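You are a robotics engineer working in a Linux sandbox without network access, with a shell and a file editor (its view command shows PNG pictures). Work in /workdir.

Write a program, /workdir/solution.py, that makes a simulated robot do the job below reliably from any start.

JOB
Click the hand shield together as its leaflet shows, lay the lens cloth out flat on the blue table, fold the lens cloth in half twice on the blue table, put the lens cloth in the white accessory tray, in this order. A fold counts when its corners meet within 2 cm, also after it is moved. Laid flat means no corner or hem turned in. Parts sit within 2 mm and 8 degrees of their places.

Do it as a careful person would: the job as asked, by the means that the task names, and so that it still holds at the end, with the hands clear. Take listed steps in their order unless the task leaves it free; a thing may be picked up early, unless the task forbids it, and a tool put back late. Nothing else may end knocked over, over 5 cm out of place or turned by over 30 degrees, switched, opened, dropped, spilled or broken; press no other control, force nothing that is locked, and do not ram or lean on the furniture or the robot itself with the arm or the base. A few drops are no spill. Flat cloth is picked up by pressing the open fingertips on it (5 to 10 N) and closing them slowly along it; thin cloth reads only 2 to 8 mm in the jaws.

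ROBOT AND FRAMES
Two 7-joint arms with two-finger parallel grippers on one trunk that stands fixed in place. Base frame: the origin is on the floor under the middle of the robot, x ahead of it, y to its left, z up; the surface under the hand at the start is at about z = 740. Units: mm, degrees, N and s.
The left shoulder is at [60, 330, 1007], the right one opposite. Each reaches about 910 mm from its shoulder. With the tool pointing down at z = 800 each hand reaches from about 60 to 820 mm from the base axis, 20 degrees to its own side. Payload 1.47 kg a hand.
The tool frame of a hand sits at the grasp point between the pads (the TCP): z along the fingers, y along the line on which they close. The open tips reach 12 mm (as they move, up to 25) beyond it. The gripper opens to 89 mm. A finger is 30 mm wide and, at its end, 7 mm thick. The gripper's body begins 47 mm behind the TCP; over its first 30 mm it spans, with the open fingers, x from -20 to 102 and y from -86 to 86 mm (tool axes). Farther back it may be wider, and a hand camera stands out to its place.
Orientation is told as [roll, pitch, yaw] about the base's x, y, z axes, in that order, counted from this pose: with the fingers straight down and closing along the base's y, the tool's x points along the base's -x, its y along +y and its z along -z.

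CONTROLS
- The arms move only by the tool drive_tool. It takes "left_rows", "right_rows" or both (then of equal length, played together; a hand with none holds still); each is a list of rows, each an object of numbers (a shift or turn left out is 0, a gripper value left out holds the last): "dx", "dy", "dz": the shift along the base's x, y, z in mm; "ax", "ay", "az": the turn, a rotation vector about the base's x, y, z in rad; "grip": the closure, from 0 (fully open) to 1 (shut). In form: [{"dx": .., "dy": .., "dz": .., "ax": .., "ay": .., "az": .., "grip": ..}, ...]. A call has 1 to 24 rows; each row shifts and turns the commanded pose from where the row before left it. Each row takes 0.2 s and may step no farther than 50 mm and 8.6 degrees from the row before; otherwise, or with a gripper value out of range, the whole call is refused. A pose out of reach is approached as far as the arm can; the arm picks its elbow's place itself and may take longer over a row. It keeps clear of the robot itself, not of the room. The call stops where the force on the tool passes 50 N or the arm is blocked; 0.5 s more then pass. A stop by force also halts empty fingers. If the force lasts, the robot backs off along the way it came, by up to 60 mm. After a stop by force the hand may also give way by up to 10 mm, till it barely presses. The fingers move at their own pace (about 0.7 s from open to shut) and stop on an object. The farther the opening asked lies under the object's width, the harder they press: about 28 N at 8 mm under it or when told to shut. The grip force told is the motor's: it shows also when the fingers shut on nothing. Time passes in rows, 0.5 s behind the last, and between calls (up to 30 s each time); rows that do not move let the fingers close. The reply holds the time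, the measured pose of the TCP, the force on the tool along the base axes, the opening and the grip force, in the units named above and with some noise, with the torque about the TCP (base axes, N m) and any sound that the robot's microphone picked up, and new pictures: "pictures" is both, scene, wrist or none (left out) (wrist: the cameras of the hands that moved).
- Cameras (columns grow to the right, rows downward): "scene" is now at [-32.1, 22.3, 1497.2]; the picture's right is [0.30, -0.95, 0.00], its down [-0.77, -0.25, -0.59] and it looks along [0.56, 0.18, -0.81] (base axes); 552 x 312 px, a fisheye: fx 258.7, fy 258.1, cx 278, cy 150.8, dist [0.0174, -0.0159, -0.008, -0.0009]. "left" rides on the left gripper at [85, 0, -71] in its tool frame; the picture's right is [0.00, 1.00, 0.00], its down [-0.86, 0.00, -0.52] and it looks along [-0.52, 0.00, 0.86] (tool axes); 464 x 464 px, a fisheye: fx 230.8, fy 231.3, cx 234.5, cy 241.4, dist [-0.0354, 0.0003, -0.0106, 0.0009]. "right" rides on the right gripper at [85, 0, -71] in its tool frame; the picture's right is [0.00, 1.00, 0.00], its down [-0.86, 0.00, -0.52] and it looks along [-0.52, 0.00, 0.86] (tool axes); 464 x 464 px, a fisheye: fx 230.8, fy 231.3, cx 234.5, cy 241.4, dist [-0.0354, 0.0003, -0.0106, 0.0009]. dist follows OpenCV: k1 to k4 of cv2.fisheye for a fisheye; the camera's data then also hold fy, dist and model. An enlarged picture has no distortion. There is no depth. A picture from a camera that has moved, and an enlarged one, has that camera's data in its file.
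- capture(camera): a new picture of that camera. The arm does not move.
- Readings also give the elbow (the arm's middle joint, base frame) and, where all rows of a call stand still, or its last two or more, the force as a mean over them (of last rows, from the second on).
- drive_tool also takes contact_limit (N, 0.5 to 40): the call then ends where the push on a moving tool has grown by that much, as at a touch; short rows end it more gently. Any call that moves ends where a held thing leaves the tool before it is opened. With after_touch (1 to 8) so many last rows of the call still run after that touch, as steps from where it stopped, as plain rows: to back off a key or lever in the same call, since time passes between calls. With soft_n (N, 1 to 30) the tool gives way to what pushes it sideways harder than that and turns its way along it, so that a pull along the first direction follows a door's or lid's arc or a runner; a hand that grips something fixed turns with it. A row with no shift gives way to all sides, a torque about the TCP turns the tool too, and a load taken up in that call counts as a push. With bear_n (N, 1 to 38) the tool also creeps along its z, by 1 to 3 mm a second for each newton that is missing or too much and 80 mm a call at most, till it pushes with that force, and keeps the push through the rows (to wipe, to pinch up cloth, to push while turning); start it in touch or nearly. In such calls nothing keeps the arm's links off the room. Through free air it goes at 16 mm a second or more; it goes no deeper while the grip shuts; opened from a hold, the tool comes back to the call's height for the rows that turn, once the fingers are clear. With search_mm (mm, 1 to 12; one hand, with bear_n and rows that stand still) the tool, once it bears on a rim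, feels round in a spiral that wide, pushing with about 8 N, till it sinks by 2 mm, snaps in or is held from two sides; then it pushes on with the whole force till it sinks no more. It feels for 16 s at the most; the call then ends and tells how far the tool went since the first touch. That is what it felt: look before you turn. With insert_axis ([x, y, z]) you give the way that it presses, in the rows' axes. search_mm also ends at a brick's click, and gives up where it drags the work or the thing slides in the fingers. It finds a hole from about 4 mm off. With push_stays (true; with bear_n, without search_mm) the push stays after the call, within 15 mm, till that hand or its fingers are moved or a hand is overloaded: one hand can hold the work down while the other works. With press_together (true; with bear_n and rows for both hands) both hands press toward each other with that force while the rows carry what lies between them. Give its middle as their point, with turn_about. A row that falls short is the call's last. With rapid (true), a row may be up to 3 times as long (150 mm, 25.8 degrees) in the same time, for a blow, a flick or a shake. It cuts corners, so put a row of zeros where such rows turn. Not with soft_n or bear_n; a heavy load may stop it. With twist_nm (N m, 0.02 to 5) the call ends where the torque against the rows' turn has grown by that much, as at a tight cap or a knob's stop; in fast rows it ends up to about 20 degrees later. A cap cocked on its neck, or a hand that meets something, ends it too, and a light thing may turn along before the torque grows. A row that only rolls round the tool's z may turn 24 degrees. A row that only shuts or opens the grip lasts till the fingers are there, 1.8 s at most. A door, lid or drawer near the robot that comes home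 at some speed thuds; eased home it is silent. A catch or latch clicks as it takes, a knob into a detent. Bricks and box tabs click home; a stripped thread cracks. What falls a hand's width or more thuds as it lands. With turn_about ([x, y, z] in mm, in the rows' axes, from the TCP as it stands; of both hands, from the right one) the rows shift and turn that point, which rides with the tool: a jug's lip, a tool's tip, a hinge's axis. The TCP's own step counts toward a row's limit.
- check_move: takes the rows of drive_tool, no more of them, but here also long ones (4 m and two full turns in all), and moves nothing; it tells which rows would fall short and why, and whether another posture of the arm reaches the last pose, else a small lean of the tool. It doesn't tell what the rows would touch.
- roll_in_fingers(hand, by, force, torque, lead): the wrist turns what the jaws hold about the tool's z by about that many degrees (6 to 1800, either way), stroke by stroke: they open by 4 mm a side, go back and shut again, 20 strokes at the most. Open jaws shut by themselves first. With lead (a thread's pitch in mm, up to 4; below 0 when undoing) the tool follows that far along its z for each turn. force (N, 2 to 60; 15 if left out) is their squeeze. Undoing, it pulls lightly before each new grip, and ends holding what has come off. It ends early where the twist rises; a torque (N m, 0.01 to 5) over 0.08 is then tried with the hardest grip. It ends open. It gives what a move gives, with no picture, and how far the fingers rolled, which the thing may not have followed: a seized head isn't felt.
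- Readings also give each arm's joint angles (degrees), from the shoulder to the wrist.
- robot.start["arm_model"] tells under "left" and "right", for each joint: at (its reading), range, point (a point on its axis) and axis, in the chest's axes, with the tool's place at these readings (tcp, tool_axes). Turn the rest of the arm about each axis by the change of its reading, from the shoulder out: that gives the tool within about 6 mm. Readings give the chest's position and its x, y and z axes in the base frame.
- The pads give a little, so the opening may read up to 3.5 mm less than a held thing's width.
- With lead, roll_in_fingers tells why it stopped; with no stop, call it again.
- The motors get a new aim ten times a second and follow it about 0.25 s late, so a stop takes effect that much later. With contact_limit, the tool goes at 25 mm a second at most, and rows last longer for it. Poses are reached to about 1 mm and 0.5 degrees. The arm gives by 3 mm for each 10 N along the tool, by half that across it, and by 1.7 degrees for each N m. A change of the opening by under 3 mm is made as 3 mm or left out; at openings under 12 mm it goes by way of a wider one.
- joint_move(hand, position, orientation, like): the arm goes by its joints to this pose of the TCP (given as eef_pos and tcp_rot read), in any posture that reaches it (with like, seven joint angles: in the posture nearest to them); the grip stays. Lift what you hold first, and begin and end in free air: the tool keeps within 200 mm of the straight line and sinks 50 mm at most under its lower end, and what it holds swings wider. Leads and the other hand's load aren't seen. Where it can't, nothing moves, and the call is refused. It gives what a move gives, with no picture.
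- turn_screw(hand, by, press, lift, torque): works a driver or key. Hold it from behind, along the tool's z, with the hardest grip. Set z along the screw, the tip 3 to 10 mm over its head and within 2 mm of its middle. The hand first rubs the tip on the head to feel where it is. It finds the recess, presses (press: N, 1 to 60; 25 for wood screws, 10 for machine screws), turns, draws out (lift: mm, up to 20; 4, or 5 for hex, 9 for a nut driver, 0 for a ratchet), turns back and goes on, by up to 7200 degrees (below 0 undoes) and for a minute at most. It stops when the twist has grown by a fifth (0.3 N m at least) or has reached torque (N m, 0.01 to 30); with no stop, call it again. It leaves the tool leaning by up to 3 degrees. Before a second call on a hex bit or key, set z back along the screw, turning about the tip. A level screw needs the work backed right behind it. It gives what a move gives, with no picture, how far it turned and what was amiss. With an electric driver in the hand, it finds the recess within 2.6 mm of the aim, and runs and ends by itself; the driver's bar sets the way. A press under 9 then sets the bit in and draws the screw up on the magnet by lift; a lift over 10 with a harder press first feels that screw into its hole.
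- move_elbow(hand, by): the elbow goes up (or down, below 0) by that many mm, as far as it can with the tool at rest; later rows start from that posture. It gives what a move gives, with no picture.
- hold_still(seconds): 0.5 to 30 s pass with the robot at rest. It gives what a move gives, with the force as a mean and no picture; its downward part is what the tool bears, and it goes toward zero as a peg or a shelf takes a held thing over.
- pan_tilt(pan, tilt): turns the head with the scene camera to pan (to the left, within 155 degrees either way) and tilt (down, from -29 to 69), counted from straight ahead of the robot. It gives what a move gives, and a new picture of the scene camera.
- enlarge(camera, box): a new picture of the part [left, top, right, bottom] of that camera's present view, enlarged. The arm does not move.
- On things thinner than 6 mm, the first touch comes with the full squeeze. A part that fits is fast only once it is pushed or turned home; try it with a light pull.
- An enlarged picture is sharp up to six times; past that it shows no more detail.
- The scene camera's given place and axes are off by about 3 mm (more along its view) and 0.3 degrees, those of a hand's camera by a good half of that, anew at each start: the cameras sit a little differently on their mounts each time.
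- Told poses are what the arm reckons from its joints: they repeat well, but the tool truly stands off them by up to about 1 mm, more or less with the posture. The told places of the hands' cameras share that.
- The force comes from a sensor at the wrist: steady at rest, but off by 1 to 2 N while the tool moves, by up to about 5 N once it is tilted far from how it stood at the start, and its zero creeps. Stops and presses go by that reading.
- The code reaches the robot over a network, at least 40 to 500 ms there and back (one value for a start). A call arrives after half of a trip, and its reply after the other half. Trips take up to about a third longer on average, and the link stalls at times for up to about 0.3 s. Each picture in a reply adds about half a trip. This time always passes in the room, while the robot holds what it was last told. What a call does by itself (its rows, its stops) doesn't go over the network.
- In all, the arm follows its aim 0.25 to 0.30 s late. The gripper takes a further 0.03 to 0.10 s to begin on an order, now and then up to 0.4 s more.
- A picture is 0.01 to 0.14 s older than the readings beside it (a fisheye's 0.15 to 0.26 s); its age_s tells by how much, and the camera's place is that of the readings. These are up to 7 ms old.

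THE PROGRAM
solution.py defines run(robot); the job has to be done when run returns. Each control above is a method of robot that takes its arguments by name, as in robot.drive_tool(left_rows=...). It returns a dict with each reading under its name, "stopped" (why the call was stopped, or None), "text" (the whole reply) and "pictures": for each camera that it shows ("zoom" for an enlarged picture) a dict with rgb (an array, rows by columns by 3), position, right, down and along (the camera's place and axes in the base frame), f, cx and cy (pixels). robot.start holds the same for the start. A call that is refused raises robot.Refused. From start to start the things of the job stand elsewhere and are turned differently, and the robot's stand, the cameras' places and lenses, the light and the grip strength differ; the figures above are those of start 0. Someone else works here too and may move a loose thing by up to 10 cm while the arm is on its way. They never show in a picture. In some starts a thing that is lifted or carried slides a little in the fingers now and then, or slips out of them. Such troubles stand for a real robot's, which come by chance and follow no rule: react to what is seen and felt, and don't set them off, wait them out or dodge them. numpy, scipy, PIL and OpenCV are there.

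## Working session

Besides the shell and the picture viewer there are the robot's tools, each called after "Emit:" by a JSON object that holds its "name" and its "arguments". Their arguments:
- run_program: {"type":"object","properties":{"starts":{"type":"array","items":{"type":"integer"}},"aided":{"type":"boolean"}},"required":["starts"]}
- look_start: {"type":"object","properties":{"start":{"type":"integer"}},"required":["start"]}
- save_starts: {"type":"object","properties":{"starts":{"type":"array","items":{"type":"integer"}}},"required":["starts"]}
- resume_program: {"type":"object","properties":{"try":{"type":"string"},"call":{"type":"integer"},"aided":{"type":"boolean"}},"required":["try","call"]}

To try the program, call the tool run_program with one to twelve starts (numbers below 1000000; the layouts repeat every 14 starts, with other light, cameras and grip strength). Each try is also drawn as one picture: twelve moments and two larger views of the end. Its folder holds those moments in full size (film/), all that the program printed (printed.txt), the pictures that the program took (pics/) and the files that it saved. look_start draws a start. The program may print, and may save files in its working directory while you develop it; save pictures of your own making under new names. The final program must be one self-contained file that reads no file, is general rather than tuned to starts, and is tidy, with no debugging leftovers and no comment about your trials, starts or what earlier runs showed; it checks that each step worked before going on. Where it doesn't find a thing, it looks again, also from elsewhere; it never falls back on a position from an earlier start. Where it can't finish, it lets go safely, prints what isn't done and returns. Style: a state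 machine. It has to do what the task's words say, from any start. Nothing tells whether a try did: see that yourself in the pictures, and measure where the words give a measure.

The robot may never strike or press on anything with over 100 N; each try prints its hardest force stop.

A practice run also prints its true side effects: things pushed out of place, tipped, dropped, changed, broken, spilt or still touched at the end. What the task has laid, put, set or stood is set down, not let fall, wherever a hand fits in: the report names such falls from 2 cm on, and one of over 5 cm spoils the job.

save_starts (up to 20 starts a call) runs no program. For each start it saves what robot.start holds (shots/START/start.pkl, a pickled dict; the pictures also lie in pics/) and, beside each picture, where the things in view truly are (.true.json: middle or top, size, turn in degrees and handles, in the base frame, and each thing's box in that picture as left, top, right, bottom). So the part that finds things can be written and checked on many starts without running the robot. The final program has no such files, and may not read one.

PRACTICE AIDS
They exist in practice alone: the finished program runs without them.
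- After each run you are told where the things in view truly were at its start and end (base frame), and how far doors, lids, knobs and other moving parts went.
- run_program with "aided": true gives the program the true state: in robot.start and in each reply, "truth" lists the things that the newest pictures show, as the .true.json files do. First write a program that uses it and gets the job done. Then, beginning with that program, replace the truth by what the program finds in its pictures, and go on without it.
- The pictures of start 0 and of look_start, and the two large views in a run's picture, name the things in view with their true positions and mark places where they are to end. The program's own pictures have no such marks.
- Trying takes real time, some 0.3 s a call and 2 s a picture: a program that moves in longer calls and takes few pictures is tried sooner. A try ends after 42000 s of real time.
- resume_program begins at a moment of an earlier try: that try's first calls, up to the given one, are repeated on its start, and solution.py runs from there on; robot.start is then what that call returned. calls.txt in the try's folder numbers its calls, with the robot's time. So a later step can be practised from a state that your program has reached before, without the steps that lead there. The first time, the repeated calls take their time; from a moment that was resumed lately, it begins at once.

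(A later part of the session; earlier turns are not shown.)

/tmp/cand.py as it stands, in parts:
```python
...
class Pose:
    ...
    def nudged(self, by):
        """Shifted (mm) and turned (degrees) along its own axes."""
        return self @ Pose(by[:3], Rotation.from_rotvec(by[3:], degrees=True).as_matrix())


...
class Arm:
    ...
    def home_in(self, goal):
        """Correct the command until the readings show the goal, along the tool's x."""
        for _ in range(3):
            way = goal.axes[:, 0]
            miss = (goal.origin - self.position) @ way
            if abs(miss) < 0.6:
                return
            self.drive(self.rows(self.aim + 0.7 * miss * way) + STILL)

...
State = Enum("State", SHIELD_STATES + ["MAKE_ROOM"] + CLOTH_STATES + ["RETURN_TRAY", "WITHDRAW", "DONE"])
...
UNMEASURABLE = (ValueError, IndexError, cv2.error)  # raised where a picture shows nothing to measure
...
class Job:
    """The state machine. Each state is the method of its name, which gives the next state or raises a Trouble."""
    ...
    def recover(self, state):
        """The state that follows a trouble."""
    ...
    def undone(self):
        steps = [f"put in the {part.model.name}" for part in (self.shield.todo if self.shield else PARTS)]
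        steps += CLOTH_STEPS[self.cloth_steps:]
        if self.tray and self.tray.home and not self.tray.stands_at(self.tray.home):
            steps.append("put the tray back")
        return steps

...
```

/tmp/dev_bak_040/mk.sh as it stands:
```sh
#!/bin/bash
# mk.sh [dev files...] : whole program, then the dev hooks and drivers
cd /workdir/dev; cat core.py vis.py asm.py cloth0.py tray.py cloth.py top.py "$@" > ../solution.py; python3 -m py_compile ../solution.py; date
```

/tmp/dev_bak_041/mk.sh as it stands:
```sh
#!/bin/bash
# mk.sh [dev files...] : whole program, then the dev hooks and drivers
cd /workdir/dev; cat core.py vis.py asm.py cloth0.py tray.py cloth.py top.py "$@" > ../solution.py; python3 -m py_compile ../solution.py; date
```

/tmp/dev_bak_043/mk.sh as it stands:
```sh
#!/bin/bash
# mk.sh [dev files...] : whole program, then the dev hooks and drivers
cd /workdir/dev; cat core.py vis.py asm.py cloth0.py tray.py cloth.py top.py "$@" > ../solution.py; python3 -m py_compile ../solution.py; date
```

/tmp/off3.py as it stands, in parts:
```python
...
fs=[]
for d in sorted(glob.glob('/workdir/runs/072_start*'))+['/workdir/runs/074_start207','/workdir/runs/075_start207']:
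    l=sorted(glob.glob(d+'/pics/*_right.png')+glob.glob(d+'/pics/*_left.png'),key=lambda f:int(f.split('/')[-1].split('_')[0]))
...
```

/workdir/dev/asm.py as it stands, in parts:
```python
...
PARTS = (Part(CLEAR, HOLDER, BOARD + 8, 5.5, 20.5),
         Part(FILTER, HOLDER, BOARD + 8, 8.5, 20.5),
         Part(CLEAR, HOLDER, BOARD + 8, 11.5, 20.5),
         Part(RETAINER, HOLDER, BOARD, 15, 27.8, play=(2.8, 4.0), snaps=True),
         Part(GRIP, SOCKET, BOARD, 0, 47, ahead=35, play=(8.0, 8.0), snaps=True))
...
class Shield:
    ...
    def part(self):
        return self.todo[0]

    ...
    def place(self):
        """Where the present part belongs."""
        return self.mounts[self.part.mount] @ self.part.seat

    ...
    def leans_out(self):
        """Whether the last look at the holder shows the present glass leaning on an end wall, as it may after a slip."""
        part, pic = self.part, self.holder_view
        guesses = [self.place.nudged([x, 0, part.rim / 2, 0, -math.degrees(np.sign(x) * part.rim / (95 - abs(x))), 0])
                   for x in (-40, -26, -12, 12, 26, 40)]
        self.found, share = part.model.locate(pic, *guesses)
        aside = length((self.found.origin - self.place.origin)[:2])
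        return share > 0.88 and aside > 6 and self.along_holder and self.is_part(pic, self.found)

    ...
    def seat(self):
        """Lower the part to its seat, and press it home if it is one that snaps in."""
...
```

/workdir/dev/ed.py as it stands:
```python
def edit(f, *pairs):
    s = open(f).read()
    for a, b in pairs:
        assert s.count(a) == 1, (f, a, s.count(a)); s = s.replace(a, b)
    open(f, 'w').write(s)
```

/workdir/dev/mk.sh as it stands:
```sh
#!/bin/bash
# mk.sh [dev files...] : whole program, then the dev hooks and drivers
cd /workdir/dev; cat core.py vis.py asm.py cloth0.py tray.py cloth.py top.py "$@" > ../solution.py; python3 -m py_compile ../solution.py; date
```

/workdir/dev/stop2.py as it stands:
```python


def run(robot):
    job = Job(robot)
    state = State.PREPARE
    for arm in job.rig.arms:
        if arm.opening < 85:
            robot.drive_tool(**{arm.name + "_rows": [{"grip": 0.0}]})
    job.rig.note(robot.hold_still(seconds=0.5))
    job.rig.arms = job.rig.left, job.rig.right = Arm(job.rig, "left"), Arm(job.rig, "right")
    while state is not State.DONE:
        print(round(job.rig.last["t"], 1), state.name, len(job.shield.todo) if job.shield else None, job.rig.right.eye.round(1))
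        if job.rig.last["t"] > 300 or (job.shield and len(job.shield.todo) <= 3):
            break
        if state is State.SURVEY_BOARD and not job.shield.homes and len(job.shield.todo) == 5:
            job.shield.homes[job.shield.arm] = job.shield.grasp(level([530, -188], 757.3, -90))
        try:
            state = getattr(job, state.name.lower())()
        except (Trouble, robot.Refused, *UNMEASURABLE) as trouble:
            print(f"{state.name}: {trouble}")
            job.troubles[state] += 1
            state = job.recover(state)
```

```bash
cd /workdir/dev; python3 - <<'E'
from ed import edit
edit('asm.py',
('''        guesses = [self.place.nudged([x, 0, part.rim / 2, 0, -math.degrees(np.sign(x) * part.rim / (95 - abs(x))), 0])
                   for x in (-40, -26, -12, 12, 26, 40)]
''','''        drop = part.rim + part.seat.origin[2] * (part is PARTS[0])  # the lowest glass sinks beside its ledge
        guesses = [self.place.nudged([55 * end, 0, part.rim, 0, -end * math.degrees(drop / (103 - out)), 0])
                   .nudged([(out - 55) * end, 0, 0, 0, 0, 0]) for end in (-1, 1) for out in (12, 26, 40)]
'''))
E
cat core.py vis.py asm.py cloth0.py tray.py cloth.py top.py > /tmp/cand.py
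sed -e "s/range(3)/range(1)/" -e "s#sorted(glob.glob('/workdir/runs/072_start\*'))#['/workdir/runs/072_start207']#" /tmp/off3.py > /tmp/off4.py; cd /workdir; OMP_NUM_THREADS=1 timeout 100 python3 /tmp/off4.py; cd dev; ./mk.sh stop2.py
```

```text
26
26
ns/072_start207/pics/014_right.png  no [10.  7. -9.] t1
ns/072_start207/pics/037_right.png  no [-1.  1.  8.] t10
ns/072_start207/pics/046_right.png  YES [-14.  -0.   5.] t12
ns/072_start207/pics/056_right.png  YES [-31.  -0.   7.] t14
ns/072_start207/pics/066_right.png  YES [-48.  -0.  11.] t17
ns/072_start207/pics/131_right.png  YES [-41.  -1.  10.] t14
ns/072_start207/pics/163_right.png  YES [-33.  -0.   8.] t14
ns/072_start207/pics/224_right.png  no [3. 4. 9.] t1
ns/074_start207/pics/049_right.png  YES [-14.  -1.   5.] t12
ns/074_start207/pics/056_right.png  YES [-14.  -1.   5.] t12
ns/074_start207/pics/065_right.png  YES [-15.  -1.   3.] t14
ns/074_start207/pics/086_right.png  YES [-14.  -1.   5.] t12
ns/074_start207/pics/095_right.png  YES [-29.  -0.   7.] t14
ns/074_start207/pics/102_right.png  YES [-29.  -0.   7.] t14
ns/074_start207/pics/121_right.png  YES [-28.  -0.   6.] t14
ns/074_start207/pics/140_right.png  YES [-28.  -0.   6.] t14
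ns/074_start207/pics/158_right.png  YES [-27.  -0.   6.] t14
ns/075_start207/pics/050_right.png  YES [-14.  -0.   5.] t12
ns/075_start207/pics/056_right.png  YES [-15.  -1.   3.] t14
ns/075_start207/pics/066_right.png  YES [-14.  -0.   5.] t12
ns/075_start207/pics/084_right.png  YES [-16.   0.   5.] t12
ns/075_start207/pics/121_right.png  YES [-12.   0.   4.] t12
ns/075_start207/pics/164_right.png  YES [-11.  -0.   4.] t12
ns/075_start207/pics/173_right.png  YES [-26.  -1.   6.] t14
ns/075_start207/pics/180_right.png  YES [-26.  -1.   6.] t14
ns/075_start207/pics/196_right.png  no [ 10.   7. -10.] t1
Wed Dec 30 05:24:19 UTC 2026
```

Emit:
{"name": "resume_program", "arguments": {"try": "072_start207", "call": 37}}

```text
start 207: the program ran to its end; ended at 200 s after 78 calls; force stops 0; side effects: none; picture: runs/076_start207/film.png
truly, at the start (base frame, mm): clear cover glass middle [690.0, -188.0, 759.0], turned -90.0 degrees; dark green filter glass middle [610.0, -188.0, 759.0], turned -90.0 degrees; clear cover glass middle [530.0, -188.0, 759.0], turned -90.0 degrees; yellow glass retainer middle [419.0, -261.0, 755.0], turned -126.0 degrees; black shield grip middle [434.0, 5.0, 771.0], turned 0.0 degrees; lens cloth middle [609.0, 289.0, 760.0], its own corners [[601.0, 386.0, 741.0], [653.0, 289.0, 742.0], [552.0, 202.0, 742.0], [566.0, 228.0, 778.0]], 18% lying open; blue table top [720.0, 290.0, 740.0], turned -90.0 degrees; white accessory tray top [596.0, 521.0, 744.0], turned -103.0 degrees; short kitting board middle [570.0, -70.0, 749.0], turned -90.0 degrees; hand shield middle [604.0, 8.0, 766.0], turned -90.0 degrees
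truly, at the end (base frame, mm): clear cover glass middle [647.0, 8.0, 760.0], turned -90.0 degrees; dark green filter glass middle [647.0, 7.0, 763.0], turned -90.0 degrees; clear cover glass middle [530.0, -188.0, 759.0], turned -90.0 degrees; yellow glass retainer middle [418.0, -261.0, 755.0], turned -125.0 degrees; black shield grip middle [434.0, 5.0, 771.0], turned 0.0 degrees; lens cloth middle [609.0, 289.0, 760.0], its own corners [[601.0, 386.0, 741.0], [653.0, 289.0, 742.0], [552.0, 202.0, 742.0], [566.0, 228.0, 778.0]], 18% lying open; blue table top [720.0, 290.0, 740.0], turned -90.0 degrees; white accessory tray top [596.0, 521.0, 744.0], turned -103.0 degrees; short kitting board middle [570.0, -70.0, 749.0], turned -90.0 degrees; hand shield middle [600.0, 8.0, 766.0], turned -90.0 degrees; white accessory tray middle [596.0, 521.0, 755.0], turned -103.0 degrees; shield leaflet middle [882.0, 244.0, 873.0], turned -96.0 degrees
71.7 PREPARE None [ 85.   0. -71.]
76.6 SURVEY_BOARD 5 [ 85.4   1.2 -72.5]
SURVEY_BOARD: the clear cover glass has slid out over the rim
104.3 CLEAR_HANDS 5 [ 85.4   1.2 -72.5]
107.9 SURVEY_BOARD 5 [ 85.4   1.2 -72.5]
115.5 FIND_PART 5 [ 85.4   1.2 -72.5]
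115.5 LIFT_GLASS_OUT 5 [ 85.4   1.2 -72.5]
132.2 SURVEY_BOARD 5 [ 85.4   1.2 -72.5]
139.7 FIND_PART 5 [ 85.4   1.2 -72.5]
143.8 PICK_PART 5 [ 85.4   1.2 -72.5]
151.5 LINE_UP 5 [ 85.4   1.2 -72.5]
165.1 SEAT_PART 5 [ 85.4   1.2 -72.5]
168.4 CHECK_PART 5 [ 85.4   1.2 -72.5]
170.0 FIND_PART 4 [ 85.4   1.2 -72.5]
173.9 PICK_PART 4 [ 85.4   1.2 -72.5]
181.5 LINE_UP 4 [ 85.4   1.2 -72.5]
194.8 SEAT_PART 4 [ 85.4   1.2 -72.5]
198.1 CHECK_PART 4 [ 85.4   1.2 -72.5]
199.8 FIND_PART 3 [ 85.4   1.2 -72.5]
```

```bash
cd /workdir; cp solution_072.py solution.py; (OMP_NUM_THREADS=1 timeout 400 python3 /tmp/off3.py > /tmp/off3.txt 2>&1 &)
```

```text
(no output)
```

```bash
cd /workdir/dev; cat > stop3.py <<'E'


def run(robot):
    job = Job(robot)
    state = State.PREPARE
    while state not in (State.DONE, State.MAKE_ROOM) and job.rig.last["t"] < 380:
        print(round(job.rig.last["t"], 1), state.name, len(job.shield.todo) if job.shield else None)
        try:
            state = getattr(job, state.name.lower())()
        except (Trouble, robot.Refused, *UNMEASURABLE) as trouble:
            print(f"{state.name}: {trouble}")
            job.troubles[state] += 1
            state = job.recover(state)
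    print("end", state.name, job.undone())
E
./mk.sh stop3.py; cd ..; for s in 196 198 199 203; do echo == $s; grep -v "CLOTH\|FOLD\|STRIP\|QUART" runs/072_start$s/printed.txt | cut -c1-130 | head -8; done
```

```text
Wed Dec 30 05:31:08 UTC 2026
== 196
LINE_UP: stopped in row 1 (left hand): the held thing left the tool; the commanded pose is now the measured one
STAND_GRIP_UP: stopped in row 1 (left hand): the held thing left the tool; the commanded pose is now the measured one
The job is done.
== 198
LINE_UP: stopped in row 4 (left hand): the held thing left the tool; the commanded pose is now the measured one
The job is done.
== 199
LINE_UP: stopped in row 13 (left hand): the held thing left the tool; the commanded pose is now the measured one
The job is done.
== 203
LINE_UP: stopped in row 6 (right hand): the held thing left the tool; the commanded pose is now the measured one
LINE_UP: the window holder is not where it was
LINE_UP: stopped in row 1 (right hand): the held thing left the tool; the commanded pose is now the measured one
The job is done.
```

Emit:
{"name": "resume_program", "arguments": {"try": "072_start203", "call": 1}}

```text
start 203: the program ran to its end; ended at 318 s after 197 calls; force stops 0; side effects: none; picture: runs/077_start203/film.png
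truly, at the start (base frame, mm): clear cover glass middle [690.0, -188.0, 759.0], turned -90.0 degrees; dark green filter glass middle [610.0, -188.0, 759.0], turned -90.0 degrees; clear cover glass middle [530.0, -188.0, 759.0], turned -90.0 degrees; yellow glass retainer middle [446.0, -244.0, 756.0], turned 113.0 degrees; black shield grip middle [434.0, 5.0, 771.0], turned 0.0 degrees; lens cloth middle [575.0, 262.0, 760.0], its own corners [[566.0, 359.0, 741.0], [634.0, 281.0, 743.0], [538.0, 159.0, 741.0], [574.0, 181.0, 760.0]], 19% lying open; blue table top [720.0, 290.0, 740.0], turned -90.0 degrees; white accessory tray top [634.0, 535.0, 744.0], turned -92.0 degrees; short kitting board middle [570.0, -70.0, 749.0], turned -90.0 degrees; hand shield middle [604.0, 8.0, 766.0], turned -90.0 degrees
truly, at the end (base frame, mm): clear cover glass middle [646.0, 6.0, 760.0], turned -90.0 degrees; dark green filter glass middle [646.0, 5.0, 763.0], turned -90.0 degrees; clear cover glass middle [645.0, 5.0, 766.0], turned -90.0 degrees; yellow glass retainer middle [646.0, 6.0, 774.0], turned 90.0 degrees; black shield grip middle [511.0, 6.0, 774.0], turned -90.0 degrees; lens cloth middle [575.0, 262.0, 760.0], its own corners [[566.0, 359.0, 741.0], [634.0, 281.0, 743.0], [538.0, 159.0, 741.0], [574.0, 181.0, 760.0]], 19% lying open; blue table top [720.0, 290.0, 740.0], turned -90.0 degrees; white accessory tray top [634.0, 535.0, 744.0], turned -92.0 degrees; hand shield middle [599.0, 6.0, 766.0], turned -90.0 degrees; short kitting board middle [570.0, -70.0, 749.0], turned -90.0 degrees; white accessory tray middle [634.0, 535.0, 755.0], turned -92.0 degrees
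0.1 PREPARE None
7.0 SURVEY_BOARD 5
16.0 FIND_PART 5
19.4 PICK_PART 5
26.2 LINE_UP 5
37.9 SEAT_PART 5
40.8 CHECK_PART 5
42.2 FIND_PART 4
45.6 PICK_PART 4
52.6 LINE_UP 4
77.7 SEAT_PART 4
81.2 CHECK_PART 4
82.6 FIND_PART 3
86.2 PICK_PART 3
95.7 LINE_UP 3
LINE_UP: stopped in row 5 (right hand): the held thing left the tool; the commanded pose is now the measured one
98.5 CLEAR_HANDS 3
101.2 SURVEY_BOARD 3
108.0 FIND_PART 3
113.2 PICK_PART 3
120.5 LINE_UP 3
131.2 SEAT_PART 3
133.8 CHECK_PART 3
135.2 FIND_PART 2
139.8 PICK_PART 2
145.2 LINE_UP 2
157.7 SEAT_PART 2
164.7 CHECK_PART 2
166.2 FIND_PART 1
178.9 PICK_PART 1
186.2 LINE_UP 1
LINE_UP: the black grip does not go in
210.4 LINE_UP 1
LINE_UP: the black grip does not go in
232.6 LINE_UP 1
LINE_UP: the black grip does not go in
254.9 CLEAR_HANDS 1
264.0 SURVEY_BOARD 1
270.8 FIND_PART 1
282.9 PICK_PART 1
289.4 LINE_UP 1
303.9 SEAT_PART 1
311.0 CHECK_PART 1
end MAKE_ROOM ['lay the lens cloth out flat', 'fold it in half', 'fold it in half again', 'put it in the tray']
```

```bash
grep -v start207 /tmp/off3.txt
```

```text
101
101
```

Emit:
{"name": "resume_program", "arguments": {"try": "072_start198", "call": 1}}

```text
start 198: the program ran to its end; ended at 251 s after 131 calls; force stops 0; side effects: none; picture: runs/078_start198/film.png
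truly, at the start (base frame, mm): clear cover glass middle [640.0, 12.0, 759.0], turned -90.0 degrees; dark green filter glass middle [560.0, 12.0, 759.0], turned -90.0 degrees; clear cover glass middle [480.0, 12.0, 759.0], turned -90.0 degrees; yellow glass retainer middle [383.0, -55.0, 756.0], turned 46.0 degrees; black shield grip middle [384.0, 205.0, 771.0], turned 0.0 degrees; lens cloth middle [461.0, 463.0, 760.0], its own corners [[434.0, 566.0, 741.0], [471.0, 438.0, 741.0], [422.0, 347.0, 741.0], [493.0, 382.0, 770.0]], 21% lying open; blue table top [670.0, 490.0, 740.0], turned -90.0 degrees; white accessory tray top [500.0, 763.0, 744.0], turned -86.0 degrees; short kitting board middle [520.0, 130.0, 749.0], turned -90.0 degrees; hand shield middle [554.0, 208.0, 766.0], turned -90.0 degrees
truly, at the end (base frame, mm): clear cover glass middle [593.0, 209.0, 760.0], turned -91.0 degrees; dark green filter glass middle [593.0, 210.0, 763.0], turned -91.0 degrees; clear cover glass middle [594.0, 209.0, 766.0], turned -91.0 degrees; yellow glass retainer middle [593.0, 210.0, 774.0], turned 89.0 degrees; black shield grip middle [458.0, 211.0, 774.0], turned -90.0 degrees; lens cloth middle [461.0, 463.0, 760.0], its own corners [[434.0, 566.0, 741.0], [471.0, 438.0, 741.0], [422.0, 347.0, 741.0], [493.0, 382.0, 770.0]], 21% lying open; hand shield middle [547.0, 211.0, 766.0], turned -91.0 degrees; short kitting board middle [520.0, 130.0, 749.0], turned -90.0 degrees
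0.2 PREPARE None
11.3 SURVEY_BOARD 5
21.5 FIND_PART 5
25.5 PICK_PART 5
37.5 LINE_UP 5
55.1 SEAT_PART 5
58.7 CHECK_PART 5
60.5 FIND_PART 4
64.5 PICK_PART 4
73.4 LINE_UP 4
88.2 SEAT_PART 4
91.5 CHECK_PART 4
93.3 FIND_PART 3
98.1 PICK_PART 3
106.4 LINE_UP 3
LINE_UP: stopped in row 4 (left hand): the held thing left the tool; the commanded pose is now the measured one
109.5 CLEAR_HANDS 3
112.8 SURVEY_BOARD 3
120.7 FIND_PART 3
126.3 PICK_PART 3
135.4 LINE_UP 3
149.9 SEAT_PART 3
153.0 CHECK_PART 3
154.8 FIND_PART 2
159.8 PICK_PART 2
166.8 LINE_UP 2
182.7 SEAT_PART 2
191.4 CHECK_PART 2
193.1 FIND_PART 1
208.7 PICK_PART 1
217.6 LINE_UP 1
235.1 SEAT_PART 1
241.9 CHECK_PART 1
end MAKE_ROOM ['lay the lens cloth out flat', 'fold it in half', 'fold it in half again', 'put it in the tray']
```

```bash
cd /workdir/dev; ./mk.sh; cd ..; diff solution_072.py solution.py; python3 -m pyflakes solution.py 2>/dev/null | head; awk 'length>140' solution.py | wc -l; grep -n "open(\|imwrite\|\.save(\|truth\|pickle" solution.py; tail -4 solution.py
```

```text
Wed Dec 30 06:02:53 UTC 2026
715c715
<         self.found = self.held = None
---
>         self.found = self.held = self.holder_view = None
740a741,747
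>     @property
>     def along_holder(self):
>         """Whether the part that was found is a glass that has slipped and lies lengthwise in or on the holder."""
>         lying = self.place.inverse() @ self.found
>         near = abs(lying.origin[0]) < 55 and abs(lying.origin[1]) < 3 and abs(lying.axes[1, 0]) < 0.09
>         return near and not self.part.snaps and self.arm in self.homes
> 
812a820,829
>     def leans_out(self):
>         """Whether the last look at the holder shows the present glass leaning on an end wall, as it may after a slip."""
>         part, pic = self.part, self.holder_view
>         drop = part.rim + part.seat.origin[2] * (part is PARTS[0])  # the lowest glass sinks beside its ledge
>         guesses = [self.place.nudged([55 * end, 0, part.rim, 0, -end * math.degrees(drop / (103 - out)), 0])
>                    .nudged([(out - 55) * end, 0, 0, 0, 0, 0]) for end in (-1, 1) for out in (12, 26, 40)]
>         self.found, share = part.model.locate(pic, *guesses)
>         aside = length((self.found.origin - self.place.origin)[:2])
>         return share > 0.88 and aside > 6 and self.along_holder and self.is_part(pic, self.found)
> 
815a833,834
>         if self.homes and not part.snaps and self.leans_out():
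>             return
868a888,889
>             if arm.loaded:
>                 arm.drive(arm.rows(opening=width + 21))
890c911
<     def put_back(self, arm):
---
>     def put_back(self, arm, hand=None):
892c913
<         hand = self.homes[arm]
---
>         hand = hand or self.homes[arm]
901a923,932
>     def lift_out(self):
>         """Take a glass that lies along the holder through the gaps in its walls, and lay it back where it waited."""
>         rise = max(0.0, -self.found.inverse()(self.place.origin)[2])
>         hand = self.grasp(raised(self.place, rise / 2))
>         self.take(self.arm, hand, self.part.width)
>         lying = hand.inverse() @ self.found
>         if lying.axes[0, 0] < 0:
>             lying = lying.nudged([0, 0, 0, 0, 0, 180])
>         self.put_back(self.arm, self.homes[self.arm] @ self.part.hold @ lying.inverse())
> 
1028a1060,1064
>     def lies_inside(self):
>         """Whether the present glass shows over its seat and leaves the rim free."""
>         self.holder_view, rim = self.measure(HOLDER)
>         return rim > 0.88 and self.is_part(self.holder_view, self.place)
> 
1043c1079,1080
<             self.measure(HOLDER)
---
>             if not self.lies_inside():
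>                 raise Trouble(f"the {self.part.model.name} has slid out over the rim")
1047c1084
<         """Whether the present part is in its place: a glass leaves the rim free, the others have snapped in."""
---
>         """Whether the present part is in its place: a glass lies on its seat, the others have snapped in."""
1049d1085
<         pic, rim = self.measure(HOLDER)
1051c1087,1088
<             return rim > 0.88 and self.is_part(pic, self.place) and (self.seated or self.bed_in())
---
>             return self.lies_inside() and (self.seated or self.bed_in())
>         pic, _ = self.measure(HOLDER)
1925c1962,1963
< SHIELD_STATES = "PREPARE SURVEY_BOARD FIND_PART STAND_GRIP_UP PICK_PART LINE_UP SEAT_PART CHECK_PART CLEAR_HANDS".split()
---
> SHIELD_STATES = """PREPARE SURVEY_BOARD FIND_PART LIFT_GLASS_OUT STAND_GRIP_UP PICK_PART LINE_UP SEAT_PART CHECK_PART
>                    CLEAR_HANDS""".split()
2000,2001c2038,2047
<         self.shield.find()
<         return State.STAND_GRIP_UP if self.shield.part.model is GRIP and self.shield.found.tilt > 45 else State.PICK_PART
---
>         shield = self.shield
>         shield.find()
>         if shield.along_holder:
>             return State.LIFT_GLASS_OUT
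>         return State.STAND_GRIP_UP if shield.part.model is GRIP and shield.found.tilt > 45 else State.PICK_PART
> 
>     def lift_glass_out(self):
>         self.shield.lift_out()
>         self.troubles[State.LIFT_GLASS_OUT] += 1
>         return State.SURVEY_BOARD
5


def run(robot):
    Job(robot).run()
```

View /workdir/runs/072_start203/film.png

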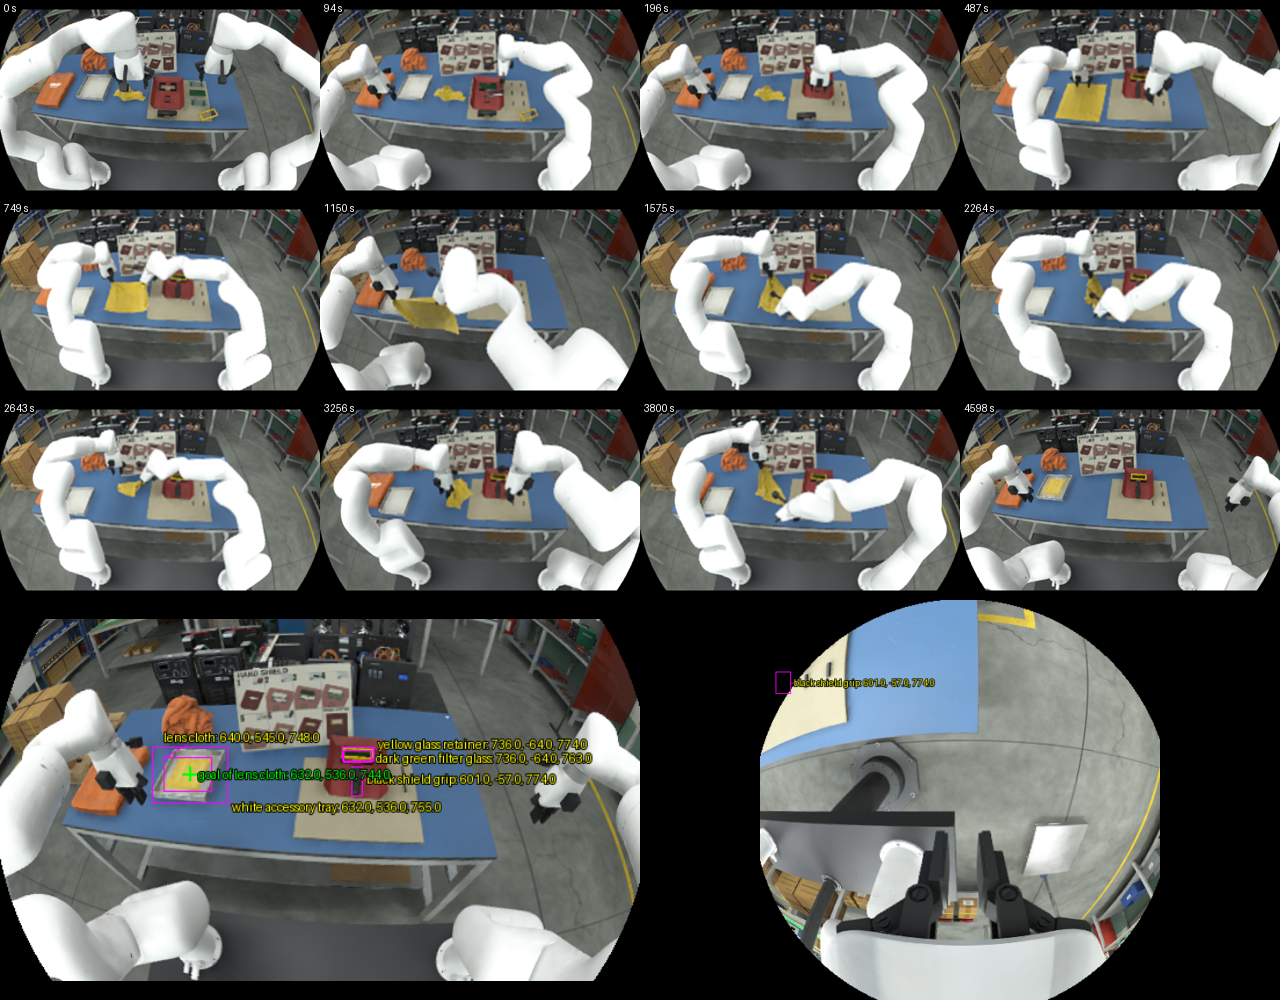

